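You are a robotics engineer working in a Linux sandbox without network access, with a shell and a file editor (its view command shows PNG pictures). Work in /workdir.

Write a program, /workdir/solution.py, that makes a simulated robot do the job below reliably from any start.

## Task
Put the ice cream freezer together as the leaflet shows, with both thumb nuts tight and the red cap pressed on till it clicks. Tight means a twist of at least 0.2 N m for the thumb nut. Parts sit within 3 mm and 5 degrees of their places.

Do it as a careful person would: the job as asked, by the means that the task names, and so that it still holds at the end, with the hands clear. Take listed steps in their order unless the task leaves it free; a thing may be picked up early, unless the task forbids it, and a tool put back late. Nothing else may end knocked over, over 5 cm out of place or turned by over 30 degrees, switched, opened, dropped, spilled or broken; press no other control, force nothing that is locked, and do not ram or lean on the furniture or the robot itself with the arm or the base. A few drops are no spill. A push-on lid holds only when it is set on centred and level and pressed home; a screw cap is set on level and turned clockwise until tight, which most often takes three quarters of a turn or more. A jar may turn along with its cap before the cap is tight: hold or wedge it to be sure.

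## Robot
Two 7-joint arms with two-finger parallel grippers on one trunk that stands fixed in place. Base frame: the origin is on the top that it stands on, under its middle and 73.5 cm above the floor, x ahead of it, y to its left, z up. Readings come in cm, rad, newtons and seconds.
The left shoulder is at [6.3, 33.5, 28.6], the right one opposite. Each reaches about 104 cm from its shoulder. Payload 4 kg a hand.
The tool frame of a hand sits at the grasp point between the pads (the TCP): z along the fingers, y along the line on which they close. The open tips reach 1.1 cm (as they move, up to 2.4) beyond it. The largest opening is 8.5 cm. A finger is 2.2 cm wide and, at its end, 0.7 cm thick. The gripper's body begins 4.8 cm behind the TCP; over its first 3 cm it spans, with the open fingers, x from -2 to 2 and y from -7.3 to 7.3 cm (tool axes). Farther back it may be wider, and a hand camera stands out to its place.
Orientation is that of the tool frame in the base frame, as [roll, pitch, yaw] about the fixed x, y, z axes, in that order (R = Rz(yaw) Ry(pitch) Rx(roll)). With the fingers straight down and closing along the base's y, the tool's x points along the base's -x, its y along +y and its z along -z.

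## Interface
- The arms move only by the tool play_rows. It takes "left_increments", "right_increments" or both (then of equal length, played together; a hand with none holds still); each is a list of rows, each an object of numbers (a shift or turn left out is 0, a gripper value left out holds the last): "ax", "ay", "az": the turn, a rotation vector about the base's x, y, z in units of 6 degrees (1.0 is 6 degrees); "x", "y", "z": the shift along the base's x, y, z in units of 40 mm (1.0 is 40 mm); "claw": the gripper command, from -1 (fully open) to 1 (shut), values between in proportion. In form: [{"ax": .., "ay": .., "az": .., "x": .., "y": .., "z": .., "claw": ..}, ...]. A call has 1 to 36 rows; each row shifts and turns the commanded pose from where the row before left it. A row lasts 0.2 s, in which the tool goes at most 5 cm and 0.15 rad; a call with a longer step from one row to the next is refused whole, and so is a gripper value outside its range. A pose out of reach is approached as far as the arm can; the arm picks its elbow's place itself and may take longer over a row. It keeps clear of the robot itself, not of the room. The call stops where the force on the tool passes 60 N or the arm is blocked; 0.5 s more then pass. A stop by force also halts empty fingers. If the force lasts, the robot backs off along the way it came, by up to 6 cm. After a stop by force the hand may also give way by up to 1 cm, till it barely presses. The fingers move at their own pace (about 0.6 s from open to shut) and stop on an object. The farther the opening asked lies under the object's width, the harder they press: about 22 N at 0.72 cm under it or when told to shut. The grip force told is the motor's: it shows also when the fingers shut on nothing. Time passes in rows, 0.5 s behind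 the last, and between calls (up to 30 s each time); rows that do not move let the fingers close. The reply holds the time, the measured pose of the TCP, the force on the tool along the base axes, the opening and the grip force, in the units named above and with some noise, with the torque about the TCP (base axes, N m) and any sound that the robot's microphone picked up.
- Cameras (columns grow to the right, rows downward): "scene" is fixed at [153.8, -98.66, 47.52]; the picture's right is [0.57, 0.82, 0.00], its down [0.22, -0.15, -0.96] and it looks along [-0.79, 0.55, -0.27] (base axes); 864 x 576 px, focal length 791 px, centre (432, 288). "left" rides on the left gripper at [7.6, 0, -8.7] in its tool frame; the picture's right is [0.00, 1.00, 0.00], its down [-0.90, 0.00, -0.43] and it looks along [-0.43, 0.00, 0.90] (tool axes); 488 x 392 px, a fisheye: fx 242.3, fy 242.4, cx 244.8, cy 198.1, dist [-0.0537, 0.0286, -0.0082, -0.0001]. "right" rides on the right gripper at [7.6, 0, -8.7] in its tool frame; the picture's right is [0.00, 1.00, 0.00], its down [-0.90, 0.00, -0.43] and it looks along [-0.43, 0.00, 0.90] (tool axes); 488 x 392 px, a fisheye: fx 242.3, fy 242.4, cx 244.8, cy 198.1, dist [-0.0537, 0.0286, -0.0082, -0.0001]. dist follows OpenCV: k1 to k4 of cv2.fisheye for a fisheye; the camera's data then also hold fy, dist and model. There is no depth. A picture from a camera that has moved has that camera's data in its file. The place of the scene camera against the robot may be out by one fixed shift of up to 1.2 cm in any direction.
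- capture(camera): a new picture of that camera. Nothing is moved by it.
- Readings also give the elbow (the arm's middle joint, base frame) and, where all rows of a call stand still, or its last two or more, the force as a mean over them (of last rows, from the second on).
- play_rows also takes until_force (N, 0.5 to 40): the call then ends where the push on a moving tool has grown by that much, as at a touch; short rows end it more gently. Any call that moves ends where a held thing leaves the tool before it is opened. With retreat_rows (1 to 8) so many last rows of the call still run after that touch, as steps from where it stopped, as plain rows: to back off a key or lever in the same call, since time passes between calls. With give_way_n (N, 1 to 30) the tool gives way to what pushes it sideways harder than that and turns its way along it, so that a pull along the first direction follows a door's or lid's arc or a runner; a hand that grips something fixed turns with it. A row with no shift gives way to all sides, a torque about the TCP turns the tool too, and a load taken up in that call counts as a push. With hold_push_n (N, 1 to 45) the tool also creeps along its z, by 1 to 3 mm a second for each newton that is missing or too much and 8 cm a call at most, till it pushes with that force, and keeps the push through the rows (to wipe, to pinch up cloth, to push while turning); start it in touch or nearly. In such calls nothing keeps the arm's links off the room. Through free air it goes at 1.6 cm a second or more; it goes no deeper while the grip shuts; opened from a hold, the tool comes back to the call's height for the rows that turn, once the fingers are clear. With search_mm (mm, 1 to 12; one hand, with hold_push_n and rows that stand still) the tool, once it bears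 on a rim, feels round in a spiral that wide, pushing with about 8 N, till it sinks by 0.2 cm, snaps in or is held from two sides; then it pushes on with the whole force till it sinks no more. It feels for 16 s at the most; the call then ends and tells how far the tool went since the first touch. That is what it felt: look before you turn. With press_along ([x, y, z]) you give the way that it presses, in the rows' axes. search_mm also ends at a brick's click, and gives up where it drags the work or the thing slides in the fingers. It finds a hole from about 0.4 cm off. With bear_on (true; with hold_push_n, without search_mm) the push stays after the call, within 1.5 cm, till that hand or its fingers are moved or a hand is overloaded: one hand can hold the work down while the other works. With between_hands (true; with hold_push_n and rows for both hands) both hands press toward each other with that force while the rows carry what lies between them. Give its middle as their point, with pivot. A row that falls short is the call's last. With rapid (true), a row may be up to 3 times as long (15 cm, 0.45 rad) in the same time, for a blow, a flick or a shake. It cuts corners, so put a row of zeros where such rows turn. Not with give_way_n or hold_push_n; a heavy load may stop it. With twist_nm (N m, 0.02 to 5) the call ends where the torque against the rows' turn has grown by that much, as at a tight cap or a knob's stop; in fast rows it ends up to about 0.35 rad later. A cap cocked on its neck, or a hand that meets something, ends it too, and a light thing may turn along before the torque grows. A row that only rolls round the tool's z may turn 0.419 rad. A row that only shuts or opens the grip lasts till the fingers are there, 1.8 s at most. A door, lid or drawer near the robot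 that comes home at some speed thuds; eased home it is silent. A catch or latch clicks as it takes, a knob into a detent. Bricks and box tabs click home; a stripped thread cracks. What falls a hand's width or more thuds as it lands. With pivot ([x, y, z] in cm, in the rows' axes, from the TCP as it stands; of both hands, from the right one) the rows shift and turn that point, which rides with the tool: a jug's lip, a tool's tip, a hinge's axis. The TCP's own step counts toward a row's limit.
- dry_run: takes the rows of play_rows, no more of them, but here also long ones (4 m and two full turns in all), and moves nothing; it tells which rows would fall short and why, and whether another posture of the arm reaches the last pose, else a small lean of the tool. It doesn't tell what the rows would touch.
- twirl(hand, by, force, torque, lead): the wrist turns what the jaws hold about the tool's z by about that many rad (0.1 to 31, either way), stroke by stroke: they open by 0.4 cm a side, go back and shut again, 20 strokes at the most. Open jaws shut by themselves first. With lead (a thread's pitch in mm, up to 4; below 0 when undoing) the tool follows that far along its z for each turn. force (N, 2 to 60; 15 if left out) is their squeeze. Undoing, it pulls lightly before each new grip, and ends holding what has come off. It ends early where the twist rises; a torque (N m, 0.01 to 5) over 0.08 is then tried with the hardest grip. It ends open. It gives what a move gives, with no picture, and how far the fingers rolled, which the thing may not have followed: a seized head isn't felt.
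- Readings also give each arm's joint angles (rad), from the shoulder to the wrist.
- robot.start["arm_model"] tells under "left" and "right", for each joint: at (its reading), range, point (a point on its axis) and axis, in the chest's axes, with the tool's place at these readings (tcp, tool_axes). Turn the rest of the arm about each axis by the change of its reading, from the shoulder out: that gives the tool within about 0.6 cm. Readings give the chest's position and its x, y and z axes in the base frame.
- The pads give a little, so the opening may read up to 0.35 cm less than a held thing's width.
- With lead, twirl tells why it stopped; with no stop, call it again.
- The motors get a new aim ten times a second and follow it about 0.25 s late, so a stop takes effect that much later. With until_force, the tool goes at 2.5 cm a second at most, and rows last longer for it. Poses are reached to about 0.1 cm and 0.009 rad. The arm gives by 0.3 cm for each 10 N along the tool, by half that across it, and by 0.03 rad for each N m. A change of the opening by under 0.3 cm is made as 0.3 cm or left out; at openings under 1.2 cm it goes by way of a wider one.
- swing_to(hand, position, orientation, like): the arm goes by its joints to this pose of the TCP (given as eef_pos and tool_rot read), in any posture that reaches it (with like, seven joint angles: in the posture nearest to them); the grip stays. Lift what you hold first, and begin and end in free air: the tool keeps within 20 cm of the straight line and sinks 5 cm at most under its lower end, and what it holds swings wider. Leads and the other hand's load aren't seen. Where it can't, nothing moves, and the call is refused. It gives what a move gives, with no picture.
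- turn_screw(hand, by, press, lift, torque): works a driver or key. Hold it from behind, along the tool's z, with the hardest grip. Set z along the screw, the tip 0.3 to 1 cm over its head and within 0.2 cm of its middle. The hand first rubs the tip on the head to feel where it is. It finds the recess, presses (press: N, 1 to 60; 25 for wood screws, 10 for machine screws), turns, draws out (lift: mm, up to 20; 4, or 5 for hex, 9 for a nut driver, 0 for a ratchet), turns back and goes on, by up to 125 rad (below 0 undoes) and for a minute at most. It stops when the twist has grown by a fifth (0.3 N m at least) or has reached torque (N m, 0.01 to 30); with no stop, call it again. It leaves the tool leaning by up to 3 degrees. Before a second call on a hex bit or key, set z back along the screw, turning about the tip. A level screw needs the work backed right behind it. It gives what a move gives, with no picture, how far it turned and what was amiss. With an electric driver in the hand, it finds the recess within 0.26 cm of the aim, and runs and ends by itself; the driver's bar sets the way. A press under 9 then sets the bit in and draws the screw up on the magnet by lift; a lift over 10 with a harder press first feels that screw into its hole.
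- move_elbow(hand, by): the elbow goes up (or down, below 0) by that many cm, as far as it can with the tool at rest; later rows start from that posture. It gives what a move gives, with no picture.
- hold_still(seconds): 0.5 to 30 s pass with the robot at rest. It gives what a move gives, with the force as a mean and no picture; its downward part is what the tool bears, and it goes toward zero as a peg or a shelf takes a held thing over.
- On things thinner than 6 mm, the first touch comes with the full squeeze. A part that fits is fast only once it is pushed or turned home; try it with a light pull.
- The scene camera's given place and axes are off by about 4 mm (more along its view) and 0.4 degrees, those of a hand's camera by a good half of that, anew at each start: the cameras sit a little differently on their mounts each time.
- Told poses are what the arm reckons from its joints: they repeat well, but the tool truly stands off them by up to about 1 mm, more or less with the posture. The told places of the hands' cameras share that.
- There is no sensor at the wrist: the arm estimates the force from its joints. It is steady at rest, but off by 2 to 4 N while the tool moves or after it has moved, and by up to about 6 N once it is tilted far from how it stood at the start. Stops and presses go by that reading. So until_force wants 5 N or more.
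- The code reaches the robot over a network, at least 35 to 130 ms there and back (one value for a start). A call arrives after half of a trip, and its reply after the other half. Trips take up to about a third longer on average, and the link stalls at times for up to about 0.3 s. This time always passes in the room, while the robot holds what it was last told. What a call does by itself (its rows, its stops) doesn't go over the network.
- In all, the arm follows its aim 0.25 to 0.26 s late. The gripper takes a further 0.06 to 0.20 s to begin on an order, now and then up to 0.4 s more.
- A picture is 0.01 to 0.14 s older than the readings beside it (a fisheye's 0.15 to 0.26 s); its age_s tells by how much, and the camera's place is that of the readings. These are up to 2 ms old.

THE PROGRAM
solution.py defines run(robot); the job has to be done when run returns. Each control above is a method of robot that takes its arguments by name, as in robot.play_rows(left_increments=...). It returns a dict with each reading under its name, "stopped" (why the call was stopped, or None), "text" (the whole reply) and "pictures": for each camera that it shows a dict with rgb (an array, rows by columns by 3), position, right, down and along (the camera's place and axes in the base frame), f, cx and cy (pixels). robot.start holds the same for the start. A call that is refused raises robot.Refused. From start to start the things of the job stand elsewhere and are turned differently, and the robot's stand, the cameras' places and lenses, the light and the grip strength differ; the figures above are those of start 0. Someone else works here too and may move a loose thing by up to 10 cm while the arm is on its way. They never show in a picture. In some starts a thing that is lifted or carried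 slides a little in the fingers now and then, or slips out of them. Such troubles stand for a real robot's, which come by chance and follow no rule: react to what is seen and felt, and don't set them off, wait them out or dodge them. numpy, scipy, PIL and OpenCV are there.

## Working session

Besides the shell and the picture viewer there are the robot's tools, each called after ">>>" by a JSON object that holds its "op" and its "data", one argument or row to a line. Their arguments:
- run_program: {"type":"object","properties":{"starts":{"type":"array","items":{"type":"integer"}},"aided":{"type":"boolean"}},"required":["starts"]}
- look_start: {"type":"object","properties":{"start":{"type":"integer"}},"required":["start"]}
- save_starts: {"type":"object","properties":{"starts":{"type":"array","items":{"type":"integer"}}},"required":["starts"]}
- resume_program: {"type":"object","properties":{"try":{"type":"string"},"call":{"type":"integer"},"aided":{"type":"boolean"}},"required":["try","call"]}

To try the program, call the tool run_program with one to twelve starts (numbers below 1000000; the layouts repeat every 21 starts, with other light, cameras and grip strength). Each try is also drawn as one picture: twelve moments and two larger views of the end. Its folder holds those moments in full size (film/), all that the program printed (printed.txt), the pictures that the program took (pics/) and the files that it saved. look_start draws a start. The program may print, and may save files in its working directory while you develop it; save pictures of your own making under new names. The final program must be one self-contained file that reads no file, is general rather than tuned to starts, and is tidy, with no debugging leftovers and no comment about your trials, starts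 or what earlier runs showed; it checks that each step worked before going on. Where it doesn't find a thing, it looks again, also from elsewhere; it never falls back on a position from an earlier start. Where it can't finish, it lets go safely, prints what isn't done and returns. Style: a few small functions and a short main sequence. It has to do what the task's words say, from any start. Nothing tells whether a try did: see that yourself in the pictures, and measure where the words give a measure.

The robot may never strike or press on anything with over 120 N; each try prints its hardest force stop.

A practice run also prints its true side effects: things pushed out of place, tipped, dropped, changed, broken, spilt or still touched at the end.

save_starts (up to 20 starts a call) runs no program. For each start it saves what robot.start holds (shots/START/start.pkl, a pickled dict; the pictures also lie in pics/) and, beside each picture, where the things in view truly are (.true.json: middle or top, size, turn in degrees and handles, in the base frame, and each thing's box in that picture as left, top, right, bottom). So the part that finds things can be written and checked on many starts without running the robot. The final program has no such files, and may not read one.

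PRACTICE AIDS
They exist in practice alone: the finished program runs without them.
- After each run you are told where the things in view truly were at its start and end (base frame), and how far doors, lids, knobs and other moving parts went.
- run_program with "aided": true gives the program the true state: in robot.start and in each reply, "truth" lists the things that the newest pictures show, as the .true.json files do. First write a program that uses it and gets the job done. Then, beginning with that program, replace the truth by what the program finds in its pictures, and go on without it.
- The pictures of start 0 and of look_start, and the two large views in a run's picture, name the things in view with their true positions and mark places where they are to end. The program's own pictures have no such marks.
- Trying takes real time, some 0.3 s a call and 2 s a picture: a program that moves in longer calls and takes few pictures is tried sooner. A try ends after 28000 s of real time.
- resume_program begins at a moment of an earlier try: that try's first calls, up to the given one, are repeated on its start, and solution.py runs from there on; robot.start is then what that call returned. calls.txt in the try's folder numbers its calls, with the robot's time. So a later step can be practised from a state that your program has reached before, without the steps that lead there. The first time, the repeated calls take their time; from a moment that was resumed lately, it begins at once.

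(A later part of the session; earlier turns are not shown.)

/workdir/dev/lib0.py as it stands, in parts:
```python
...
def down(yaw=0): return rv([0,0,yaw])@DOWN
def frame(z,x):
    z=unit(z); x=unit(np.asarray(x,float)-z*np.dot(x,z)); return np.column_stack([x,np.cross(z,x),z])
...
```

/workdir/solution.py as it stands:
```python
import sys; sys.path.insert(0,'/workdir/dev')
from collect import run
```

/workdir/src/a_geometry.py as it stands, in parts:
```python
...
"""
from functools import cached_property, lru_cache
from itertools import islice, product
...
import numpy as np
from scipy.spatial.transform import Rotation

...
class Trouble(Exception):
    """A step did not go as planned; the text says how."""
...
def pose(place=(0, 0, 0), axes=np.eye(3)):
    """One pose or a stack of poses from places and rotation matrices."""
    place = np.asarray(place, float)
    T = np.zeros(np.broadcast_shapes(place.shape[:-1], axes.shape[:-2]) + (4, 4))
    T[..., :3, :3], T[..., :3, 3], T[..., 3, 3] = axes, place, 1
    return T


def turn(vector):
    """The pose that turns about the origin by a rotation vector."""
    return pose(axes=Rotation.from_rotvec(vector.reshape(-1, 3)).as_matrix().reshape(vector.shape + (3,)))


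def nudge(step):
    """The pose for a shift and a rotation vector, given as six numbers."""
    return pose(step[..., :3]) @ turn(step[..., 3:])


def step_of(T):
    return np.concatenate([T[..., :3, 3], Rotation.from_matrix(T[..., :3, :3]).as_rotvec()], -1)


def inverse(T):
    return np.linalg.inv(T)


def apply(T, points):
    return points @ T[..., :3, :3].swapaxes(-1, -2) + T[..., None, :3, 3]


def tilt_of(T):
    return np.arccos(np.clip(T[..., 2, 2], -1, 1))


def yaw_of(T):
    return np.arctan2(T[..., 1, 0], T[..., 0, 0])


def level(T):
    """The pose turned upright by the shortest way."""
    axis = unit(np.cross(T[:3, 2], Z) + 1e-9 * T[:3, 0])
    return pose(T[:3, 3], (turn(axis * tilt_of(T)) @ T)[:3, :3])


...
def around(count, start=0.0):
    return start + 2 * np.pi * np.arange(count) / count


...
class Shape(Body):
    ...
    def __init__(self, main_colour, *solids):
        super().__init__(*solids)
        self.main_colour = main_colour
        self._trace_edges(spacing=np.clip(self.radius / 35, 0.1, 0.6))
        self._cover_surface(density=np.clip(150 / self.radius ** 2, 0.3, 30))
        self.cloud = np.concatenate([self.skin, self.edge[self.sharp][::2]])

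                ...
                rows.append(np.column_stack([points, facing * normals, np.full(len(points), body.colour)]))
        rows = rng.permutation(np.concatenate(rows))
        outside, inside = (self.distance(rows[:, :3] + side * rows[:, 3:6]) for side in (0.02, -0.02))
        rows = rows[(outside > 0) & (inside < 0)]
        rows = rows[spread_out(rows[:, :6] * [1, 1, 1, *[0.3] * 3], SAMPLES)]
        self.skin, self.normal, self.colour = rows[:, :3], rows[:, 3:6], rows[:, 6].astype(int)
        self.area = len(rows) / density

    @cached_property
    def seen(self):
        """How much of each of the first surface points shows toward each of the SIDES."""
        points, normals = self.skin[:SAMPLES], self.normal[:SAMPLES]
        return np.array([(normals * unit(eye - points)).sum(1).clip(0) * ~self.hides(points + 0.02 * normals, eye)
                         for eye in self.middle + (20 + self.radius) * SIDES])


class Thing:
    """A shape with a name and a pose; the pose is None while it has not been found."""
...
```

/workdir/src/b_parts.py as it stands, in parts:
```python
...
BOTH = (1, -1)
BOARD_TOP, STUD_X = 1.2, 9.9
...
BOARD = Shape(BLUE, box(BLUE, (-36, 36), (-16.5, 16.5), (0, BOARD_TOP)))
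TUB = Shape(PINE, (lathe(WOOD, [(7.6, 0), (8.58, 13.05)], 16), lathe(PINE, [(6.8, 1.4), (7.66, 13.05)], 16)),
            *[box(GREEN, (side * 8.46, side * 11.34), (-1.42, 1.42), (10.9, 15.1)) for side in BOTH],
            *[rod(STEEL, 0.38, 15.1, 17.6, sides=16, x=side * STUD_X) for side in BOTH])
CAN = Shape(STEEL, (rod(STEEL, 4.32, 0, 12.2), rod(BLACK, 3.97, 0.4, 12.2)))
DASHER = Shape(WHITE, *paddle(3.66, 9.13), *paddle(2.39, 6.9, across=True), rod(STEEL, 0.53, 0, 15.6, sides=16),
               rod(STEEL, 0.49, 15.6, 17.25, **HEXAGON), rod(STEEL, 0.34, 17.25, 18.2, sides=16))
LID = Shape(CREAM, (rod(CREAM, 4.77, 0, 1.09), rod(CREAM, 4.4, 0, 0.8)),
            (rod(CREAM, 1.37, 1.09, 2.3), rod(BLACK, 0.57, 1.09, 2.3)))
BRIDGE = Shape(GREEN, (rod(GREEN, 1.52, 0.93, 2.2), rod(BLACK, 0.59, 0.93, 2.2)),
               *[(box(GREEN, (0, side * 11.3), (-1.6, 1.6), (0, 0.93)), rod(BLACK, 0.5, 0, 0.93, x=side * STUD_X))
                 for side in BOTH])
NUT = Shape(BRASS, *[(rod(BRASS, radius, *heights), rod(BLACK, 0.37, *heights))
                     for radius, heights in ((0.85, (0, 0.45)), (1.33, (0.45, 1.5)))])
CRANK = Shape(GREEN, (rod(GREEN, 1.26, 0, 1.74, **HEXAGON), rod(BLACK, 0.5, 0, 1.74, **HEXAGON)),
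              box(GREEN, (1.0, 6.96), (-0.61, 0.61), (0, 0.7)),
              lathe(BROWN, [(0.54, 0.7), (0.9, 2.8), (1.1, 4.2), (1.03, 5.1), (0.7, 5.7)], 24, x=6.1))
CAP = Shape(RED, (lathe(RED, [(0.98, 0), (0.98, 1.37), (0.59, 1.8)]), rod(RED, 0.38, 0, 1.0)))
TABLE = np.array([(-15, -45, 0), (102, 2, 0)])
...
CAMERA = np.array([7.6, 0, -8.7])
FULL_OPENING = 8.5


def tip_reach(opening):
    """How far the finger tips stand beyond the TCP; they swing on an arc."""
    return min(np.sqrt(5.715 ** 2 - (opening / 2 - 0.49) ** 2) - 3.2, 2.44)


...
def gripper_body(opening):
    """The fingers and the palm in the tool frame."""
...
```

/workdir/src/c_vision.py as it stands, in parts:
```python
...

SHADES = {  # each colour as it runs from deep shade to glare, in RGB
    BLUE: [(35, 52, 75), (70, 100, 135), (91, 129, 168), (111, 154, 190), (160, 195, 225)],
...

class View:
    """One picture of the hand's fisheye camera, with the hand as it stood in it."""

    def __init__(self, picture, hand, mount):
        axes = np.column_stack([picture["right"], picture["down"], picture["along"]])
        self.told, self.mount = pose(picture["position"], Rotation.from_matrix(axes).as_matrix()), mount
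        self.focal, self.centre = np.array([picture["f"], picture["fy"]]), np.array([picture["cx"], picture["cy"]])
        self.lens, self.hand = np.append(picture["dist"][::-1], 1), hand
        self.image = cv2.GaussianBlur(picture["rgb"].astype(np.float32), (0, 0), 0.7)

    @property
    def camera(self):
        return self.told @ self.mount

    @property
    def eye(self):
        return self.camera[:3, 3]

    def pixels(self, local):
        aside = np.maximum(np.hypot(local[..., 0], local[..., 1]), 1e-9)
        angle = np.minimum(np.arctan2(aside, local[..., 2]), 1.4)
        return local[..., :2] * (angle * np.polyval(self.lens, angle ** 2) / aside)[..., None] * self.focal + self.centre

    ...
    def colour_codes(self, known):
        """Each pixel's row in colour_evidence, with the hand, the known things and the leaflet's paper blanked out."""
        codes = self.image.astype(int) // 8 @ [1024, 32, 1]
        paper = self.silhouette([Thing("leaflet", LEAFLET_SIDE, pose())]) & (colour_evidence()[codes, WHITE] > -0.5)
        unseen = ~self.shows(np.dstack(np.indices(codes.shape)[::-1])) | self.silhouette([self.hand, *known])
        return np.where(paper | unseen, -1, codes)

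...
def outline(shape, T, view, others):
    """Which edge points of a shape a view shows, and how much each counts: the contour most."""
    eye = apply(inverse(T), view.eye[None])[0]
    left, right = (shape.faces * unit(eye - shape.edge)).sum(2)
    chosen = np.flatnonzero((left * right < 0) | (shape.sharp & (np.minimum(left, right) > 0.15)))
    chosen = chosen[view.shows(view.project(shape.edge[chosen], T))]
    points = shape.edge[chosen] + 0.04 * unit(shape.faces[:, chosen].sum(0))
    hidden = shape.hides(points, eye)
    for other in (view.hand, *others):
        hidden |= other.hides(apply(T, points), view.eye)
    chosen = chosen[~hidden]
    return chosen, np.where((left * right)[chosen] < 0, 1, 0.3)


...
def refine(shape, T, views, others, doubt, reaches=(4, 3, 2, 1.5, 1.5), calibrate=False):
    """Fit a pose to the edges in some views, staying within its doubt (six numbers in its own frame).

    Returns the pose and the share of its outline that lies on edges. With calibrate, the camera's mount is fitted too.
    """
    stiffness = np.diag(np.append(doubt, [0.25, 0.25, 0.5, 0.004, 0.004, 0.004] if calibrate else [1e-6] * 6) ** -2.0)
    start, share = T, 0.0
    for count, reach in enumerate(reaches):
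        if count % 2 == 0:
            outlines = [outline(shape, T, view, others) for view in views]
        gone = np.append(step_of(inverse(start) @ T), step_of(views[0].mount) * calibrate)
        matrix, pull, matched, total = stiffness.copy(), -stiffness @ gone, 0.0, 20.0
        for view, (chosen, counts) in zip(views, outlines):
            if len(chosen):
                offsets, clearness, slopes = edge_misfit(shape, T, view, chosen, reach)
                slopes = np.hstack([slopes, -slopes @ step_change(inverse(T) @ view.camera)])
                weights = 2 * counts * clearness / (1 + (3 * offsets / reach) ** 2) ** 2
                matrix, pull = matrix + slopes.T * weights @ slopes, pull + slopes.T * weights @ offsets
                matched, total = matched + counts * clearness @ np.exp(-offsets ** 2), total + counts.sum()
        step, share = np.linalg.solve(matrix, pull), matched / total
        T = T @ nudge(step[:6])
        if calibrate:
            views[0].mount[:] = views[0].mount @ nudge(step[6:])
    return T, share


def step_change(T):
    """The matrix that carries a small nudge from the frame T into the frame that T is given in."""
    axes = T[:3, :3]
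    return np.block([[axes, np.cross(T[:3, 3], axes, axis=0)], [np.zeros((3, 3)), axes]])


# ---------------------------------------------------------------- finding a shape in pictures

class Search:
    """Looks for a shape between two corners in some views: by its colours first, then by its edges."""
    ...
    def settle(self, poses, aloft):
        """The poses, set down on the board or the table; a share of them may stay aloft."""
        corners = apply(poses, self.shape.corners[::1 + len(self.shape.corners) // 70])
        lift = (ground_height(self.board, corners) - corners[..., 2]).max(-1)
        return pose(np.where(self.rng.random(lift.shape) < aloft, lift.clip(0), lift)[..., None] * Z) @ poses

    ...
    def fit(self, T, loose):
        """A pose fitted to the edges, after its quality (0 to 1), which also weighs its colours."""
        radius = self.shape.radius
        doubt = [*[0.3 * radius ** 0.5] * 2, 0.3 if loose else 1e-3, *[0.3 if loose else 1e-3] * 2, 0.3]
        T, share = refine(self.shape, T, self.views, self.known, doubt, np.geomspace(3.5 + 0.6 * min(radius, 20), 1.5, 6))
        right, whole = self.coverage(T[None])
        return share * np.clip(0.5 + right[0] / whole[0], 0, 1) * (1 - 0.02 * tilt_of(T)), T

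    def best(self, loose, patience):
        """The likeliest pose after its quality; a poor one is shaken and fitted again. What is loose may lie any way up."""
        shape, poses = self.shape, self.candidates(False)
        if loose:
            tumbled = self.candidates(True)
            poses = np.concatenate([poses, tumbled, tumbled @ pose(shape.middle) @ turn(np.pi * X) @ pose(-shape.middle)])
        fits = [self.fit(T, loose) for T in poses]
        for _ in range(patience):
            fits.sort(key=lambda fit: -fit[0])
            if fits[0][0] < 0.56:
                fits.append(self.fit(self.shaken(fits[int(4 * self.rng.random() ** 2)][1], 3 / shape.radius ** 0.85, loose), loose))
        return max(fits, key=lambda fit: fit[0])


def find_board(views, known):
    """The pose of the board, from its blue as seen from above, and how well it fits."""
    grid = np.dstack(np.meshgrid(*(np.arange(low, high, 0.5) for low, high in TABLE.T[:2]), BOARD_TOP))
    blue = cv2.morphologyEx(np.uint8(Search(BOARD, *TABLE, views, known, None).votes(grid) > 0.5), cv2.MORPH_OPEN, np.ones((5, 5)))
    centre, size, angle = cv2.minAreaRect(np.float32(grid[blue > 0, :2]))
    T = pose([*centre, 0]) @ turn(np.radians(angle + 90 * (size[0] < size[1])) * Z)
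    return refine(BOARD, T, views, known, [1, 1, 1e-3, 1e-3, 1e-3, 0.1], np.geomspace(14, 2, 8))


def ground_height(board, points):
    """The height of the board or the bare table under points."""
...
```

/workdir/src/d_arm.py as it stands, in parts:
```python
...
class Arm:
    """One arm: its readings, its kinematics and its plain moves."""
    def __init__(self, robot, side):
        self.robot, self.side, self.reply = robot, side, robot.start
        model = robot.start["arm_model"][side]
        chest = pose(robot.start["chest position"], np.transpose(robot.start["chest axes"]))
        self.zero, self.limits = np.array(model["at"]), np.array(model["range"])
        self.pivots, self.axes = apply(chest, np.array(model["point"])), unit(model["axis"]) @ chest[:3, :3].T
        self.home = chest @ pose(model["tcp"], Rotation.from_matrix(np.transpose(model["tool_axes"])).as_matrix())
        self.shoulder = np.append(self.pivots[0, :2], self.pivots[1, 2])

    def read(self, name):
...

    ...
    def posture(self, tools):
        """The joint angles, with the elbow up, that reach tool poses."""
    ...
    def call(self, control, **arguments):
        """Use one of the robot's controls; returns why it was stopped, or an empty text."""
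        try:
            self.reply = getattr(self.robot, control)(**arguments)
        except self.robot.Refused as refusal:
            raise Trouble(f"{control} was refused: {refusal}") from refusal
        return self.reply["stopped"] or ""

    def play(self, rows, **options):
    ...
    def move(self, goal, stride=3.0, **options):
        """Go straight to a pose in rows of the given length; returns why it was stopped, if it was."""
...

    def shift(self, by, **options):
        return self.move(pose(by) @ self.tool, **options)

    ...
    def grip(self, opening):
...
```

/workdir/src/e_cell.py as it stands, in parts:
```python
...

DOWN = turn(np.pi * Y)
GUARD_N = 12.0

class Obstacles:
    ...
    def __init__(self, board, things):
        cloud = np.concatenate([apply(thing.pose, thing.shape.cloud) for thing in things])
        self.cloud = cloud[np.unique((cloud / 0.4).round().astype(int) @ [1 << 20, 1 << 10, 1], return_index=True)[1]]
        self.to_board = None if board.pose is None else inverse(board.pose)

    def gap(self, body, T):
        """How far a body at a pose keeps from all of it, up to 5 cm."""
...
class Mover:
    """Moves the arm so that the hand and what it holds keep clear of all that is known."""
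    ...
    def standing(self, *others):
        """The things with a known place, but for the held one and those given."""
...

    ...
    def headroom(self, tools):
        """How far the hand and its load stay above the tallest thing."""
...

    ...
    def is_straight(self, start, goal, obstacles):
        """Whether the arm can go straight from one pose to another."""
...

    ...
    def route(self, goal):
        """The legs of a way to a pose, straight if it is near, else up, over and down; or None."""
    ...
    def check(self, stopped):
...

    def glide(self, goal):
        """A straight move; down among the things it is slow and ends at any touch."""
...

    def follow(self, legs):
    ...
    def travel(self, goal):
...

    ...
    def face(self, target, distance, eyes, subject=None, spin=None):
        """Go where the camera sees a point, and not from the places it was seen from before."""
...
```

```bash
cd /workdir; python - <<'E'
p='src/a_geometry.py'; s=open(p).read()
s=s.replace("from functools import","from copy import copy\nfrom functools import")
s=s.replace("self.cloud = np.concatenate([self.skin, self.edge[self.sharp][::2]])","self.cloud = np.concatenate([self.skin, self.edge[self.sharp]])")
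s=s.replace('''    @cached_property
    def seen(self):''','''    def near(self, point, radius):
        """The same shape with only its edges near a point."""
        part, kept = copy(self), np.linalg.norm(self.edge - point, axis=1) < radius
        part.edge, part.tangent, part.faces, part.sharp = self.edge[kept], self.tangent[kept], self.faces[:, kept], self.sharp[kept]
        return part

    @cached_property
    def seen(self):''')
s=s.replace('''def inverse(T):''','''def step_change(T):
    """The matrix that carries a small nudge from the frame T into the frame that T is given in."""
    axes = T[:3, :3]
    return np.block([[axes, np.cross(T[:3, 3], axes, axis=0)], [np.zeros((3, 3)), axes]])


def inverse(T):''')
open(p,'w').write(s)

p='src/c_vision.py'; s=open(p).read()
i=s.index('def step_change'); j=s.index('# ---------------------------------------------------------------- finding')
s=s[:i]+'''def refit(shape, T, views, others, doubt, tries=20):
    """Like refine, but a poor fit is tried again from other starts, up to three times its doubt away."""
    rng, best = np.random.default_rng(0), refine(shape, T, views, others, doubt)
    for _ in range(tries):
        if best[1] < GOOD_FIT:
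            start = (T if rng.random() < 0.5 else best[0]) @ nudge(doubt @ rng.normal(size=6) * 3 * rng.random())
            best = max(best, refine(shape, start, views, others, doubt, (6, 4, 3, 2, 1.5, 1.5)), key=lambda fit: fit[1])
    return best


def doubt_of(shift, spin, frame=np.eye(4)):
    """How unsure a pose is, as a matrix: by some cm along and some rad about the axes of a frame that is given in it."""
    return step_change(frame) * np.maximum([*np.broadcast_to(shift, 3), *np.broadcast_to(spin, 3)], 1e-3)


'''+s[j:]
s=s.replace('''staying within its doubt (six numbers in its own frame).''','''staying within its doubt.''')
s=s.replace('''    stiffness = np.diag(np.append(doubt, [0.25, 0.25, 0.5, 0.004, 0.004, 0.004] if calibrate else [1e-6] * 6) ** -2.0)
''','''    doubts = block_diag(doubt, doubt_of((0.25, 0.25, 0.5), 0.004) * (1 if calibrate else 1e-4))
    stiffness = inverse(doubts @ doubts.T)
''')
s=s.replace("doubt = [*[0.3 * radius ** 0.5] * 2, 0.3 if loose else 1e-3, *[0.3 if loose else 1e-3] * 2, 0.3]","doubt = doubt_of(0.3 * radius ** 0.5 * np.array([1, 1, loose]), 0.3 * np.array([loose, loose, 1]))")
s=s.replace("[1, 1, 1e-3, 1e-3, 1e-3, 0.1]","doubt_of(X + Y, 0.1 * Z)")
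s=s.replace("if fits[0][0] < 0.56:","if fits[0][0] < GOOD_FIT:")
s=s.replace("SHADES = {","GOOD_FIT, FAIR_FIT = 0.56, 0.4\nSHADES = {")
s=s.replace('''class View:
    """One picture of the hand's fisheye camera, with the hand as it stood in it."""

    def __init__(self, picture, hand, mount):
        axes = np.column_stack([picture["right"], picture["down"], picture["along"]])
        self.told, self.mount = pose(picture["position"], Rotation.from_matrix(axes).as_matrix()), mount
''','''def camera_pose(picture):
    axes = np.column_stack([picture["right"], picture["down"], picture["along"]])
    return pose(picture["position"], Rotation.from_matrix(axes).as_matrix())


class View:
    """One picture of the hand's fisheye camera. Its riders are the hand and what that held, as they stood."""

    def __init__(self, picture, riders, mount):
        self.told, self.riders, self.mount = camera_pose(picture), riders, mount
''')
s=s.replace('''        self.lens, self.hand = np.append(picture["dist"][::-1], 1), hand
''','''        self.lens = np.append(picture["dist"][::-1], 1)
''')
s=s.replace('''    def pixels(self, local):''','''    def from_hand(self):
        """The same view in the tool frame."""
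        view, hand = copy(self), self.riders[0]
        view.told, view.riders = inverse(hand.pose) @ self.told, [Thing(hand.name, hand.shape, pose())]
        return view

    def pixels(self, local):''')
s=s.replace("[self.hand, *known]","[*self.riders, *known]").replace("(view.hand, *others)","(*view.riders, *others)")
open(p,'w').write(s)
p='src/a_geometry.py'; s=open(p).read()
s=s.replace("from scipy.spatial","from scipy.linalg import block_diag\nfrom scipy.spatial")
open(p,'w').write(s)

p='src/d_arm.py'; s=open(p).read()
s=s.replace("self.robot, self.side, self.reply = robot, side, robot.start","self.robot, self.side, self.reply, self.sounds = robot, side, robot.start, []")
s=s.replace('''        return self.reply["stopped"] or ""
''','''        self.sounds += [row for row in self.reply["text"].splitlines() if "heard" in row]
        return self.reply["stopped"] or ""
''')
s=s.replace('''    def shift(self, by''','''    def settle(self, goal):
        """Go to a near pose and make up for what the arm falls short of it."""
        for _ in range(4):
            error = np.abs(step_of(inverse(self.tool) @ goal))
            if error[:3].max() > 0.02 or error[3:].max() > 0.002:
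                self.move(goal, stride=1.0)

    def shift(self, by''')
open(p,'w').write(s)

p='src/e_cell.py'; s=open(p).read()
s=s.replace("cloud = np.concatenate([apply(thing.pose, thing.shape.cloud) for thing in things])","cloud = np.concatenate([apply(thing.pose, thing.shape.cloud) for thing in (board, *things) if thing.pose is not None])")
s=s.replace("DOWN = turn(np.pi * Y)\n","")
open(p,'w').write(s)

p='src/b_parts.py'; s=open(p).read()
s=s.replace("FULL_OPENING = 8.5\n","FULL_OPENING = 8.5\nDOWN = turn(np.pi * Y)\n")
s+='''def pinch(width, height, bite, yaws, cost=0, x=0, asides=(0,)):
    """The grasps of one place on a part, from all sides: the tool's pose on the part, the width and a cost for each.

    The finger tips pass the place by the bite, or by less at a higher cost.
    """
    yaw, aside, lean, less = np.transpose(list(product(yaws, asides, around(24), (0, 0.3, 0.6))))[..., None]
    tools = pose((x, 0, height)) @ turn(yaw * Z) @ pose(aside * Y) @ turn(lean * Y) @ DOWN @ pose((bite - less - tip_reach(width)) * Z)
    return tools, np.full(len(tools), width), cost + 4 * less[:, 0]


class Part(Thing):
    """A loose part. It is seated on a point of its base, a part or the tub, at a height over the tub's foot."""

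    def __init__(self, name, shape, base, point, height, yaws, *pinches):
        super().__init__(name, shape)
        self.base, self.point, self.height, self.yaws, self.mounted = base, np.array(point, float), height, yaws, False
        self.grasps, self.widths, self.costs = map(np.concatenate, zip(*pinches))

    def seats(self, tub):
        """The poses in which it is in its place."""
        x, y, _ = self.base.pose[:3] @ np.append(self.point, 1)
        return pose((x, y, tub.pose[2, 3] + self.height)) @ turn((yaw_of(tub.pose) + self.yaws)[:, None] * Z)


def freezer():
    """The tub, and its parts in the leaflet's order."""
    tub, any_way, lengthwise, makeshift = Thing("tub", TUB), around(24), around(2), 3
    can = Part("can", CAN, tub, (0, 0, 13), 1.4, any_way, pinch(0.35, 11, 1.4, around(12), asides=(4.15, -4.15)))
    dasher = Part("dasher", DASHER, can, (0, 0, 12), 1.8, lengthwise, pinch(1.08, 13.2, 1.3, around(24)))
    tip = dasher, (0, 0, 17)
    lid = Part("lid", LID, *tip, 12.8, any_way, pinch(2.75, 1.8, 0.45, around(24)),
               pinch(0.37, 0.4, 0.15, around(12), makeshift, asides=(4.58, -4.58)))
    bridge = Part("bridge", BRIDGE, tub, (0, 0, 13), 15.2, lengthwise, pinch(3.2, 0.6, 0.3, lengthwise),
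                  pinch(3.04, 1.65, 0.45, around(12), makeshift))
    nuts = [Part(f"{name} thumb nut", NUT, tub, (side * STUD_X, 0, 17), 16.9, any_way, pinch(2.7, 1, 0.6, around(24)))
            for name, side in zip(("first", "second"), BOTH)]
    crank = Part("crank", CRANK, *tip, 17.4, lengthwise, pinch(2.52, 0.95, 0.6, lengthwise),
                 pinch(2.18, 1.2, 0.4, around(6, np.pi / 6), makeshift), pinch(2.2, 4.2, 0.7, around(12), makeshift, x=6.1))
    cap = Part("red cap", CAP, *tip, 19.2, any_way, pinch(1.96, 1, 0.55, around(24)))
    return tub, [can, dasher, lid, bridge, *nuts, crank, cap]


'''
open(p,'w').write(s)
E
cat > src/f_scout.py <<'E'
# ---------------------------------------------------------------- looking about

class Scout:
    """Takes pictures with the hand's camera and keeps the poses of all things up to date."""

    def __init__(self, mover, tub):
        self.mover, self.arm, self.board, self.tub, self.mount = mover, mover.arm, mover.board, tub, pose()
        self.camera_to_tool = inverse(camera_pose(self.arm.robot.start["pictures"][self.arm.side])) @ self.arm.tool
        self.eyes = []

    def snap(self):
        self.mover.check(self.arm.call("hold_still", seconds=0.5))
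        picture = self.arm.robot.capture(camera=self.arm.side)["pictures"][self.arm.side]
        tool, held = camera_pose(picture) @ self.camera_to_tool, self.mover.held
        riders = [Thing("hand", gripper_body(round(4 * self.arm.opening) / 4), tool)]
        return View(picture, riders + ([Thing(held.name, held.shape, tool @ self.mover.in_hand)] if held else []), self.mount)

    def views_of(self, point, distance, spins, subject=None):
        """One view of a point for each angle of the wrist (None for any), each from another side."""
        views = []
        for spin in spins:
            self.mover.face(np.array(point, float), distance, self.eyes[-len(spins):], subject, spin)
            views.append(self.snap())
            self.eyes.append(views[-1].eye)
        return views

    def close_ups(self, thing):
        return self.views_of(thing.centre, 17 + thing.shape.radius, [None] * 3, thing)

    def overview(self, y=-22):
        return [view for x in (85, 58, 31, 4) for view in self.views_of((x, y, 0), 38, [None] * 2)]

    def others(self, thing):
        return self.mover.standing(thing) + self.mover.fixed

    def search(self, thing, views, near=None, decoys=(), patience=5):
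        """Look for a thing in some views, near a point or all over the table; returns the quality and the pose."""
        low, high = TABLE if near is None else np.clip([near - 13, near + 13], *TABLE)
        top = min(2 + 1.1 * thing.shape.radius, 14) * Z
        search = Search(thing.shape, low, high + top, views, [*self.others(thing), *decoys], self.board)
        return search.best(thing is not self.tub, patience)

    def survey(self):
        """Find the board, the tub and, roughly, all parts; the tub also shows how the camera sits on the hand."""
        for y in (-22, -30, -14):
            self.tub.pose, views = None, self.overview(y)
            self.board.pose, _ = find_board(views, self.others(None))
            _, self.tub.pose = self.search(self.tub, views)
            views += self.views_of(self.tub.centre, 30, (-2.3, -0.8, 0.8, 2.3))
            self.tub.pose, fit = refine(TUB, self.tub.pose, views, self.others(self.tub), doubt_of(X + Y, 0.1 * Z),
                                        (10, 8, 6, 4, 3, 2, 2, 1.5, 1.5), calibrate=True)
            if fit > GOOD_FIT:
                self.board.pose, _ = find_board(views, self.others(None))
                for part in sorted(self.mover.standing_order(), key=lambda part: -part.shape.area):
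                    _, part.pose = self.search(part, views)
                return
            self.mount[:] = pose()
        raise Trouble("the tub was not found")

    def locate(self, thing):
        """Measure a thing from close by. Where it is not found, look over the whole table again."""
        decoys = []
        for y in (-22, -30, -14, None):
            for _ in range(3):
                aim = thing.centre
                quality, found = self.search(thing, self.close_ups(thing), aim, patience=60)
                if quality > FAIR_FIT / 2:
                    self.update(thing, found)
                if quality > FAIR_FIT and np.linalg.norm(thing.centre - aim) < 3:
                    return
                if quality < FAIR_FIT / 2:
                    break
            if y is not None:
                self.update(thing, self.search(thing, self.overview(y), decoys=decoys)[1])
                decoys.append(copy(thing))
        raise Trouble(f"the {thing.name} was not found")

    def update(self, thing, found):
        """Note a thing's new pose; all that is mounted goes with the tub."""
        if thing is self.tub:
            found = found @ turn(np.pi * (found[:3, 0] @ thing.pose[:3, 0] < 0) * Z)
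            for part in self.mover.standing(thing):
                if part.mounted:
                    part.pose = found @ inverse(thing.pose) @ part.pose
        thing.pose = found

    def track(self, thing, views, doubt, shape=None, least=FAIR_FIT):
        """Measure a thing that is about where it was, by its whole shape or a piece; returns whether it is there."""
        found, fit = refit(shape or thing.shape, thing.pose, views, self.others(thing), doubt)
        if fit > least:
            self.update(thing, found)
        return fit > least

    def track_tub(self, views):
        if not self.track(self.tub, views, doubt_of(0.3 * (X + Y), 0.03 * Z)):
            raise Trouble("the tub is not where it was")

    def gauge_load(self, views):
        """Measure how the held part lies in the fingers. It is taken to have slid or swung only if that fits clearly better."""
        mover, views = self.mover, [view.from_hand() for view in views]
        pads = inverse(mover.in_hand) @ pose((tip_reach(self.arm.opening) - 0.7) * Z)
        firm = refine(mover.held.shape, mover.in_hand, views, [], doubt_of((0.2, 0.2, 0.01), (0.004, 0.004, 0.03), pads))
        slid = refit(mover.held.shape, mover.in_hand, views, [], doubt_of((0.3, 0.1, 0.3), (0.02, 0.2, 0.05), pads))
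        found, fit = slid if slid[1] > firm[1] + 0.06 else firm
        if fit > FAIR_FIT / 2:
            mover.in_hand = found
        for view in views:
            view.riders[1:] = [Thing(mover.held.name, mover.held.shape, view.riders[0].pose @ mover.in_hand)]


E
cat > src/g_hand.py <<'E'
# ---------------------------------------------------------------- picking up and setting down

SPARE_OPENING, STANDOFF, TOUCH_N = 1.6, 7.0, 6.0


def lean_of(tools):
    return tilt_of(tools @ DOWN)


def backed(tools, by=STANDOFF):
    return tools @ pose(-by * Z)


def cheapest(costs):
    """The indices of the finite costs, the lowest first."""
    order = np.argsort(costs, axis=None)[:np.isfinite(costs).sum()]
    return zip(*np.unravel_index(order, costs.shape))


class Handler:
    """Picks parts up and sets them down."""

    def __init__(self, mover, scout):
        self.mover, self.scout, self.arm, self.tub = mover, scout, mover.arm, scout.tub

    def strain(self, tools, rise):
        """How awkward it is to work at tool poses, and to leave them backward or upward."""
        return np.max([self.arm.strain(each) for each in (tools, backed(tools), pose(rise * Z) @ tools)], 0)

    def has_room(self, tool, width, obstacles, margin=0.2):
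        """Whether the hand, opened for a width, can come to a pose from behind."""
        return all(obstacles.gap(self.mover.hand(width + SPARE_OPENING), backed(tool, by)) > margin for by in (0, 1, 2.5, 4.5, 7))

    def hover_height(self, part):
        """How far over its seat a part is clear of the studs and the shaft."""
        return (18.9 if part.shape in (CAN, DASHER) else 21.3) - part.height

    def seat_costs(self, part, grasps):
        """For each grasp and each of the part's seats, how awkward it is to put it there."""
        return self.strain(part.seats(self.tub) @ grasps[:, None], self.hover_height(part))

    def choose_seat(self, part, grasp, width, obstacles):
        """Which of its seats a part is best put into with a grasp, or None."""
        seats, costs = part.seats(self.tub), self.seat_costs(part, grasp[None])[0]
        tools = seats @ grasp
        costs += 0.2 * np.abs(self.arm.posture(tools) - self.arm.read("joint angles")).max(1)
        free = (k for margin in (0.8, 0.1) for k, in cheapest(costs) if self.has_room(tools[k], width, obstacles, margin))
        return next(free, None)

    def choose_grasp(self, part, shunned):
        """The best grasp of a part, a way to it, and whether it will do for mounting, not just for a better place."""
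        tools, leans = part.pose @ part.grasps, lean_of(part.grasps)
        around_it, without_it = self.mover.obstacles(), self.mover.obstacles(part)
        costs = part.costs + self.strain(tools, 4) + lean_of(tools) ** 2 + np.where(lean_of(tools) < 1.3, 0, np.inf)
        for tool in shunned:
            costs += 3 * np.exp(-np.linalg.norm((tools - tool)[:, :3], axis=(1, 2)) ** 2)
        direct = (leans < 0.27) & (part.costs < 2.9)
        mounting = np.full(len(tools), np.inf)
        mounting[direct] = self.seat_costs(part, part.grasps[direct]).min(1) + 6 * leans[direct]
        for mounts, k in cheapest(costs + np.array([6 + 2 * leans + 6 * np.maximum(leans - 0.8, 0), mounting])):
            if self.has_room(tools[k], part.widths[k], around_it) and self.mover.has_way(backed(tools[k]), around_it):
                if not mounts or self.choose_seat(part, part.grasps[k], part.widths[k], without_it) is not None:
                    return k, bool(mounts)
        raise Trouble("there is no way to grip it")

    def pick(self, part, k):
        """Take a part up with one of its grasps, after a last look at it."""
        self.arm.grip(part.widths[k] + SPARE_OPENING)
        self.mover.travel(backed(part.pose @ part.grasps[k]))
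        before, upright = part.centre, pose(axes=part.pose[:3, :3].T)
        seen = self.scout.track(part, [self.scout.snap()], doubt_of(0.2 * (X + Y), 0.002, upright), least=0.3)
        if not seen or np.linalg.norm(part.centre - before) > 0.6:
            raise Trouble("it is no longer where it was")
        goal = part.pose @ part.grasps[k]
        self.mover.check(self.arm.move(backed(goal, 0.8), stride=0.5, until_force=8))
        self.lower(goal)
        self.arm.grip(0)
        if not -0.45 < self.arm.opening - part.widths[k] < 0.35 or self.arm.opening < 0.15:
            raise Trouble("the fingers did not close on it as they should")
        self.mover.held, self.mover.in_hand = part, inverse(self.arm.tool) @ part.pose
        self.mover.check(self.arm.shift(3 * Z, stride=0.6))
        self.scout.gauge_load([self.scout.snap()])

    def lower(self, goal):
        """Go slowly toward a pose; returns whether something was touched on the way."""
        stopped = self.arm.move(goal, stride=0.12, until_force=TOUCH_N)
        touched = "as much as was asked" in stopped
        self.mover.check("" if touched else stopped)
        return touched

    def release(self):
        """Open the fingers and draw them back."""
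        part, self.mover.held = self.mover.held, None
        if part:
            part.pose = self.arm.tool @ self.mover.in_hand
        self.arm.grip(self.arm.opening + SPARE_OPENING)
        self.arm.move(backed(self.arm.tool), stride=1.0)

    def resting_places(self):
        """Tool poses that put the held part on a free spot of the board, the most upright and handy first."""
        mover, shape = self.mover, self.mover.held.shape
        spots = apply(mover.board.pose, np.array(list(product(range(-32, 33, 3), range(-12, 13, 3), [BOARD_TOP]))))
        handy = self.arm.strain(pose(spots + 5 * Z) @ DOWN) + self.arm.strain(pose(spots + 22 * Z) @ DOWN)
        taken = np.concatenate([apply(thing.pose, thing.shape.cloud[::5]) for thing in self.scout.others(None)])
        room = np.linalg.norm(spots[:, None, :2] - taken[:, :2], axis=2).min(1)
        inside = (BOARD.corners.max(0) - np.abs(apply(inverse(mover.board.pose), spots)))[:, :2].min(1)
        handy += 0.5 * np.maximum(min(shape.radius, 5) + 9 - room, 0) + 0.5 * np.maximum(min(shape.radius, 5) + 5 - inside, 0)
        spots, handy = spots[np.argsort(handy)[:30]], np.sort(handy)[:30]
        upright = (level(self.arm.tool @ mover.in_hand) @ inverse(mover.in_hand))[:3, :3]
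        tips = turn(np.outer(np.linspace(0, 1, 7), step_of(level(pose(axes=upright) @ DOWN) @ inverse(pose(axes=upright) @ DOWN))[3:]))
        tools = turn(around(12)[:, None, None] * Z) @ tips @ pose(axes=upright)
        parts = tools @ mover.in_hand
        lowest = apply(parts, shape.corners)[..., 2].min(-1)
        drop = np.maximum(lowest + 0.25 - apply(tools, mover.hand().corners)[..., 2].min(-1), 0)
        offsets = -apply(parts, shape.middle[None])[..., 0, :] * (X + Y) + (drop - lowest)[..., None] * Z
        tools = pose(spots[:, None, None] + offsets) @ tools
        costs = handy[:, None, None] + self.strain(tools, 5) + lean_of(tools) ** 2 + 8 * tilt_of(parts) + 3 * drop
        return (tools[index] for index in cheapest(costs))

    def set_down(self):
        """Stand the held part on the board."""
        mover, obstacles = self.mover, self.mover.obstacles()
        for tool in islice(self.resting_places(), 400):
            feet = apply(tool @ mover.in_hand, mover.held.shape.corners)
            if (ground_height(mover.board, feet).all() and obstacles.gap(mover.held.shape, pose(3 * Z) @ tool @ mover.in_hand) > 2.5
                    and self.has_room(tool, self.arm.opening, obstacles, 0.05) and (legs := mover.route(pose(4 * Z) @ tool))):
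                mover.follow(legs)
                self.lower(pose(-0.1 * Z) @ tool)
                return self.release()
        raise Trouble("there is no place to set it down")


E
cat > src/h_job.py <<'E'
# ---------------------------------------------------------------- the job

ATTEMPTS, PECKS = 8, 30
RUN_DOWN_NM, TIGHT_NM, THREAD_MM = 0.07, 0.27, 1.25


class Fitter:
    """Mounts the parts on the tub."""

    def __init__(self, robot):
        self.arm, self.spare_arm = Arm(robot, "right"), Arm(robot, "left")
        self.tub, self.parts = freezer()
        self.mover = Mover(self.arm, Thing("board", BOARD), [self.tub, *self.parts])
        self.scout = Scout(self.mover, self.tub)
        self.handler = Handler(self.mover, self.scout)

    def park_spare_arm(self):
        arm = self.spare_arm
        arm.shift((46 - arm.tool[2, 3]) * Z)
        arm.move(pose((40, 24, 46), arm.tool[:3, :3]))

    def tool_for(self, part, seat, height, offset=0 * Z):
        """The tool pose that holds a part over one of its seats."""
        return pose(height * Z + offset) @ part.seats(self.tub)[seat] @ inverse(self.mover.in_hand)

    def sight(self, part, seat):
        """From both sides of its seat, measure the held part and what it goes onto."""
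        hover, views = self.tool_for(part, seat, self.handler.hover_height(part)), []
        self.mover.travel(hover)
        for side in BOTH:
            aside = hover @ pose(side * (2.5 + part.shape.corners[:, 1].max()) * Y)
            if np.isfinite(self.arm.strain(aside)) and self.mover.is_straight(self.arm.tool, aside, self.mover.obstacles()):
                self.mover.glide(aside)
            views.append(self.scout.snap())
        self.scout.gauge_load(views)
        self.scout.track_tub(views)
        piece = part.base.shape.near(part.point, 2.5 if part.point[2] > 15 else 20)
        self.scout.track(part.base, views, doubt_of(0.1 * (X + Y), 0), piece)
        self.mover.glide(self.tool_for(part, seat, self.handler.hover_height(part)))

    def insert(self, part, seat):
        """Lower the held part into its seat; where it catches, lift it a little and try it just beside."""
        height, caught_at, centre, tries = self.handler.hover_height(part), np.inf, 0 * Z, 0
        for _ in range(3 * PECKS):
            spiral = 0.055 * np.sqrt(tries) * np.array([1.3 * np.cos(2.4 * tries), 0.9 * np.sin(2.4 * tries), 0])
            offset = centre + self.arm.tool[:3, :3] @ spiral * (X + Y)
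            self.arm.settle(self.tool_for(part, seat, height, offset))
            self.handler.lower(self.tool_for(part, seat, -0.5, offset))
            reached = (self.arm.tool @ self.mover.in_hand)[2, 3] - part.seats(self.tub)[seat, 2, 3]
            if reached < 0.3:
                return
            centre, tries, caught_at = (offset, 1, reached) if reached < caught_at - 0.4 else (centre, tries + 1, caught_at)
            if tries > PECKS:
                break
            height = reached + 0.5
            self.mover.check(self.arm.shift(0.5 * Z))
            self.scout.gauge_load([self.scout.snap()])
        raise Trouble("it would not go into its place")

    def is_seated(self, part, rise=0.0):
        """Look whether a part sits in its place."""
        views = self.scout.views_of(part.centre * (X + Y) + 17 * Z, 22, [None] * 2, part)
        self.scout.track_tub(views)
        if not self.scout.track(part, views, doubt_of(0.2, (0.02, 0.02, 0.05)), least=0.3):
            return False
        errors = step_of(inverse(part.seats(self.tub)) @ part.pose) - np.append(rise * Z, 0 * Z)
        error = errors[np.abs(errors[:, 5]).argmin()]
        askew = np.linalg.norm(error[3:5]) > 0.12 or len(errors) == 2 and abs(error[5]) > 0.08
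        return np.linalg.norm(error[:3]) < 0.3 and not askew

    def put_on(self, part, shunned):
        """One try to mount a part; one that lies badly is only brought to a better place. Returns whether it is on."""
        self.scout.locate(part)
        grasp, mounts = self.handler.choose_grasp(part, shunned)
        shunned.append(part.pose @ part.grasps[grasp])
        self.handler.pick(part, grasp)
        seat = self.handler.choose_seat(part, inverse(self.mover.in_hand), self.arm.opening, self.mover.obstacles())
        if not mounts or seat is None:
            self.handler.set_down()
            return False
        self.sight(part, seat)
        self.insert(part, seat)
        self.handler.release()
        part.mounted = True
        part.mounted = self.is_seated(part)
        return part.mounted

    def recover(self):
        """After a mishap: get clear and put down what is still held."""
        if self.mover.held:
            self.mover.check(self.arm.shift(max(1 - self.mover.headroom(self.arm.tool), 0) * Z, stride=0.5))
            self.handler.set_down()
        else:
            self.handler.release()

    def mount(self, part):
        shunned = []
        for _ in range(ATTEMPTS):
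            try:
                if self.put_on(part, shunned):
                    return
            except Trouble as trouble:
                print(f"{part.name}: {trouble}")
                self.recover()
        raise Trouble(f"the {part.name} could not be put on")

    def over(self, part, opening, standoff):
        """Bring the fingers, pointing down, right over a mounted part; returns the tool's pose on its foot."""
        self.arm.grip(opening)
        tools = pose(part.pose[:3, 3]) @ turn(around(24)[:, None] * Z) @ DOWN
        obstacles, costs = self.mover.obstacles(), self.arm.strain(backed(tools, standoff))
        costs += np.abs(self.arm.posture(tools)[:, 6])
        for k, in cheapest(costs):
            if obstacles.gap(self.mover.hand(), backed(tools[k], 4.5)) > 0.2:
                self.mover.travel(backed(tools[k], standoff))
                return tools[k]
        raise Trouble(f"the {part.name} cannot be reached")

    def tighten(self, nut):
        """Run a nut down its stud, then twist it till the wrist feels the torque."""
        for torque, by in [(RUN_DOWN_NM, 31)] * 4 + [(TIGHT_NM, 0.5)] * 8:
            pass

    def press_cap(self, cap):
        pass


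def run(robot):
    fitter = Fitter(robot)
    fitter.park_spare_arm()
    fitter.scout.survey()
    for part in fitter.parts:
        fitter.mount(part)
E
grep -n "twirl" -B3 -A12 runs/02[45]_start30/solution.py 2>/dev/null | head -80; ls runs/024_start30 runs/025_start30; grep -h -i "twirl" runs/0{1,2}*_start30/printed.txt | head -20
```

```text
runs/024_start30:
calls.txt
film
film.png
log.txt
pics
printed.txt
shots.pkl
solution.py

runs/025_start30:
calls.txt
film
film.png
log.txt
pics
printed.txt
shots.pkl
solution.py
```

```bash
cd /workdir; grep -l twirl runs/*/solution.py runs/*/calls.txt | tr '\n' ' '; for r in 021 022 023; do echo == $r; grep -i -h "twirl" runs/${r}_*/solution.py | cut -c1-260; grep -i -h -E "rolled|twist|stroke" runs/${r}_*/log.txt runs/${r}_*/printed.txt | cut -c1-330 | head -14; done; grep -h "heard" -r runs/025_start30/log.txt runs/025_start30/printed.txt runs/024_start30/log.txt| cut -c1-300 | head
```

```text
runs/011_start30/solution.py runs/016_start30/solution.py runs/018_start30/solution.py runs/022_start30/solution.py runs/011_start30/calls.txt runs/016_start30/calls.txt runs/018_start30/calls.txt runs/019_start30/calls.txt runs/020_start30/calls.txt runs/021_start30/calls.txt runs/022_start30/calls.txt runs/023_start30/calls.txt runs/024_start30/calls.txt runs/025_start30/calls.txt == 021
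== 022
            r=b.up(robot.twirl(hand=h,by=by,force=15,torque=tq,lead=1.25)); t=now(b,'tub'); n=now(b,'nut',1)
6 0.06 ['time_s: 517.9', 'fingers rolled: 1.833', 'strokes: 3', 'stopped: the twist at the wrist rose to the torque asked for'] [51.0, -17.4, 10.0] -1.0 162.0 [ 0.31  0.68  0.07  1.22 -0.03  1.22 -0.58]
1 0.2 ['time_s: 530.0', 'fingers rolled: 0.175', 'strokes: 2', 'stopped: the twist at the wrist rose to the torque asked for'] [51.0, -17.4, 10.0] -1.0 146.0 [ 0.35  0.68  0.13  1.22 -0.08  1.22 -0.83]
1 0.25 ['time_s: 541.8', 'fingers rolled: 0.035', 'strokes: 2', 'stopped: the twist at the wrist rose to the torque asked for'] [51.0, -17.4, 10.0] -2.0 142.0 [ 0.36  0.68  0.15  1.22 -0.09  1.23 -0.9 ]
1 0.3 ['time_s: 553.6', 'fingers rolled: 0.017', 'strokes: 2', 'stopped: the twist at the wrist rose to the torque asked for'] [51.0, -17.2, 10.0] -3.0 139.0 [ 0.37  0.69  0.17  1.22 -0.1   1.24 -0.96]
1 0.35 ['time_s: 568.8', 'fingers rolled: 0.995', 'strokes: 2'] [51.0, -17.0, 10.0] -9.0 139.0 [ 0.49  0.71  0.42  1.21 -0.27  1.26 -1.87]
1 0.4 ['time_s: 584.4', 'fingers rolled: 0.349', 'strokes: 1', 'stopped: the grip shut on nothing'] [50.2, -17.4, 10.0] -15.0 138.0 [ 0.54  0.72  0.52  1.22 -0.34  1.27 -2.24]
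1 0.5 ['time_s: 586.6', 'fingers rolled: 0.0', 'strokes: 0', 'stopped: the jaws are shut, and hold nothing'] [50.2, -17.4, 10.0] -15.0 138.0 [ 0.54  0.72  0.52  1.22 -0.34  1.27 -2.24]
0.5 0.7 ['time_s: 588.9', 'fingers rolled: 0.0', 'strokes: 0', 'stopped: the jaws are shut, and hold nothing'] [50.2, -17.4, 10.0] -15.0 138.0 [ 0.54  0.72  0.52  1.22 -0.34  1.27 -2.24]
== 023
12 [ 51.07 -17.15  23.14] [-1.9, -0.4, -0.6] [50.9, -17.2, 21.2] 0 [20.3, 22.1] ['time_s: 677.7', 'heard: snap', "stopped in row 11 (right hand): the force on the tool changed by as much as was asked; the commanded pose now lies on the row's line, as far along as the tool got"]grep: runs/021_*/log.txt: No such file or directory
grep: runs/022_*/log.txt: No such file or directory
```

```bash
cd /workdir; for r in 016 018; do echo == $r; grep -h -B4 -A3 "twirl" runs/${r}_*/solution.py | cut -c1-220; cat runs/${r}_*/log.txt runs/${r}_*/printed.txt 2>/dev/null| grep -i -E "rolled|twist|stroke" | cut -c1-260 | head -14; done; grep twirl runs/025_start30/calls.txt | cut -c1-200
```

```text
== 016
        pick('nut',np.array([63.3,-34.7,4.0]),R,4,30)
        travel(b,h,tub+[9.9,0,25.0],R); b.go(h,tub+[9.9,0,23.0],R); look(b,h,'nut above'); tell(b,'nut','tub')
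        say(b,b.go(h,tub+[9.9,0,19.5],R,step=0.3,until_force=5)); look(b,h,'nut down'); tell(b,'nut','tub')
        for i in range(8):
            r=b.up(robot.twirl(hand=h,by=3.0,force=15,torque=0.3,lead=1.5)); say(b,r); tell(b,'nut','tub'); look(b,h,'twirl')
    except Exception as e: print(repr(e))
    b.save()
     > heard: thud | fingers rolled: 2.967 | strokes: 2 | stopped: the grip shut on nothing pos [ 60.84 -17.3   21.24] F [-2.1, 0.4, -1.3] T [0.1, -0.3, 0.05] w 0.0 18.2 t 245.7
     > fingers rolled: 0.0 | strokes: 0 | stopped: the jaws are shut, and hold nothing pos [ 60.84 -17.3   21.24] F [-2.2, 0.4, -1.3] T [0.09, -0.3, 0.05] w 0.0 18.4 t 249.0
     > fingers rolled: 0.0 | strokes: 0 | stopped: the jaws are shut, and hold nothing pos [ 60.84 -17.3   21.24] F [-2.2, 0.3, -1.3] T [0.1, -0.3, 0.05] w 0.0 18.5 t 252.3
     > fingers rolled: 0.0 | strokes: 0 | stopped: the jaws are shut, and hold nothing pos [ 60.84 -17.3   21.24] F [-2.1, 0.4, -1.3] T [0.09, -0.29, 0.04] w 0.0 18.4 t 255.6
     > fingers rolled: 0.0 | strokes: 0 | stopped: the jaws are shut, and hold nothing pos [ 60.84 -17.3   21.24] F [-2.2, 0.4, -1.3] T [0.1, -0.3, 0.04] w 0.0 18.8 t 258.9
     > fingers rolled: 0.0 | strokes: 0 | stopped: the jaws are shut, and hold nothing pos [ 60.84 -17.3   21.24] F [-2.2, 0.3, -1.3] T [0.1, -0.3, 0.05] w 0.0 18.7 t 262.1
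     > fingers rolled: 0.0 | strokes: 0 | stopped: the jaws are shut, and hold nothing pos [ 60.84 -17.3   21.24] F [-2.1, 0.3, -1.3] T [0.1, -0.29, 0.05] w 0.0 18.6 t 265.4
     > fingers rolled: 0.0 | strokes: 0 | stopped: the jaws are shut, and hold nothing pos [ 60.84 -17.3   21.24] F [-2.1, 0.3, -1.3] T [0.11, -0.28, 0.05] w 0.0 18.2 t 268.8
== 018
    b=Bot(robot); h='right'
    b.up(robot.hold_still(seconds=0.5))
    try:
        for i in range(14):
            r=b.up(robot.twirl(hand=h,by=3.0,force=15,torque=0.3,lead=1.5)); say(b,r); tell(b,'nut','tub'); look(b,h,'twirl')
            if 'nothing' in r['text']: break
    except Exception as e: print(repr(e))
    b.save()
     > fingers rolled: 3.002 | strokes: 3 pos [ 60.82 -17.5   20.9 ] F [-1.2, 1.6, -2.5] T [-0.19, -0.22, -0.05] w 4.24 0.1 t 249.1
     > fingers rolled: 3.002 | strokes: 3 pos [ 60.82 -17.39  20.81] F [-2.2, 0.8, -2.1] T [-0.11, -0.43, -0.08] w 4.0 0.2 t 268.0
     > fingers rolled: 3.002 | strokes: 2 pos [ 60.77 -17.53  20.77] F [-1.0, -1.1, -0.9] T [0.2, -0.25, 0.08] w 4.19 0.0 t 286.6
     > fingers rolled: 3.002 | strokes: 3 pos [ 60.78 -17.58  20.72] F [-1.3, 0.5, -1.3] T [0.02, -0.27, -0.01] w 4.19 0.0 t 313.4
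     > fingers rolled: 3.002 | strokes: 2 pos [ 60.77 -17.48  20.67] F [-1.1, -1.4, -2.5] T [0.24, -0.31, -0.15] w 4.19 0.1 t 331.7
     > fingers rolled: 3.002 | strokes: 3 pos [ 60.76 -17.58  20.63] F [0.0, 0.9, -1.3] T [-0.03, -0.1, -0.04] w 4.19 0.1 t 357.5
     > fingers rolled: 3.002 | strokes: 3 pos [ 60.77 -17.51  20.57] F [-1.3, -0.2, -2.2] T [0.09, -0.17, 0.04] w 4.19 0.0 t 376.4
     > fingers rolled: 3.002 | strokes: 3 pos [ 60.74 -17.42  20.48] F [-1.9, 0.9, -2.3] T [-0.04, -0.34, 0.06] w 4.19 0.1 t 402.7
     > fingers rolled: 3.002 | strokes: 3 pos [ 60.8  -17.54  20.46] F [-2.0, -0.2, -0.8] T [0.13, -0.33, -0.02] w 4.19 0.0 t 421.9
     > fingers rolled: 3.002 | strokes: 2 pos [ 60.8  -17.53  20.44] F [-1.0, 1.7, -2.4] T [-0.26, -0.11, 0.0] w 4.24 0.1 t 440.3
     > fingers rolled: 3.002 | strokes: 3 pos [ 60.83 -17.52  20.39] F [-1.3, -0.1, -2.9] T [0.09, -0.31, 0.01] w 3.92 0.0 t 465.8
     > fingers rolled: 3.002 | strokes: 3 pos [ 60.86 -17.51  20.3 ] F [-0.8, -0.2, -1.0] T [0.08, -0.18, -0.12] w 3.92 0.1 t 491.6
     > fingers rolled: 2.496 | strokes: 4 | stopped: the twist at the wrist rose to the torque asked for pos [ 60.9  -17.57  20.28] F [0.7, 0.0, -3.1] T [0.11, -0.07, -0.01] w 3.92 0.0 t 524.7
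     > fingers rolled: 0.017 | strokes: 2 | stopped: the twist at the wrist rose to the torque asked for pos [ 60.98 -17.66  20.23] F [-0.3, 1.4, -2.8] T [-0.16, -0.05, -0.11] w 3.92 0.0 t 537.5
201 249.1 s twirl
205 268.0 s twirl
209 286.6 s twirl
213 313.4 s twirl
217 331.7 s twirl
221 357.5 s twirl
225 376.4 s twirl
229 402.7 s twirl
233 421.9 s twirl
237 440.3 s twirl
241 465.8 s twirl
245 491.6 s twirl
249 524.7 s twirl
253 537.5 s twirl
```

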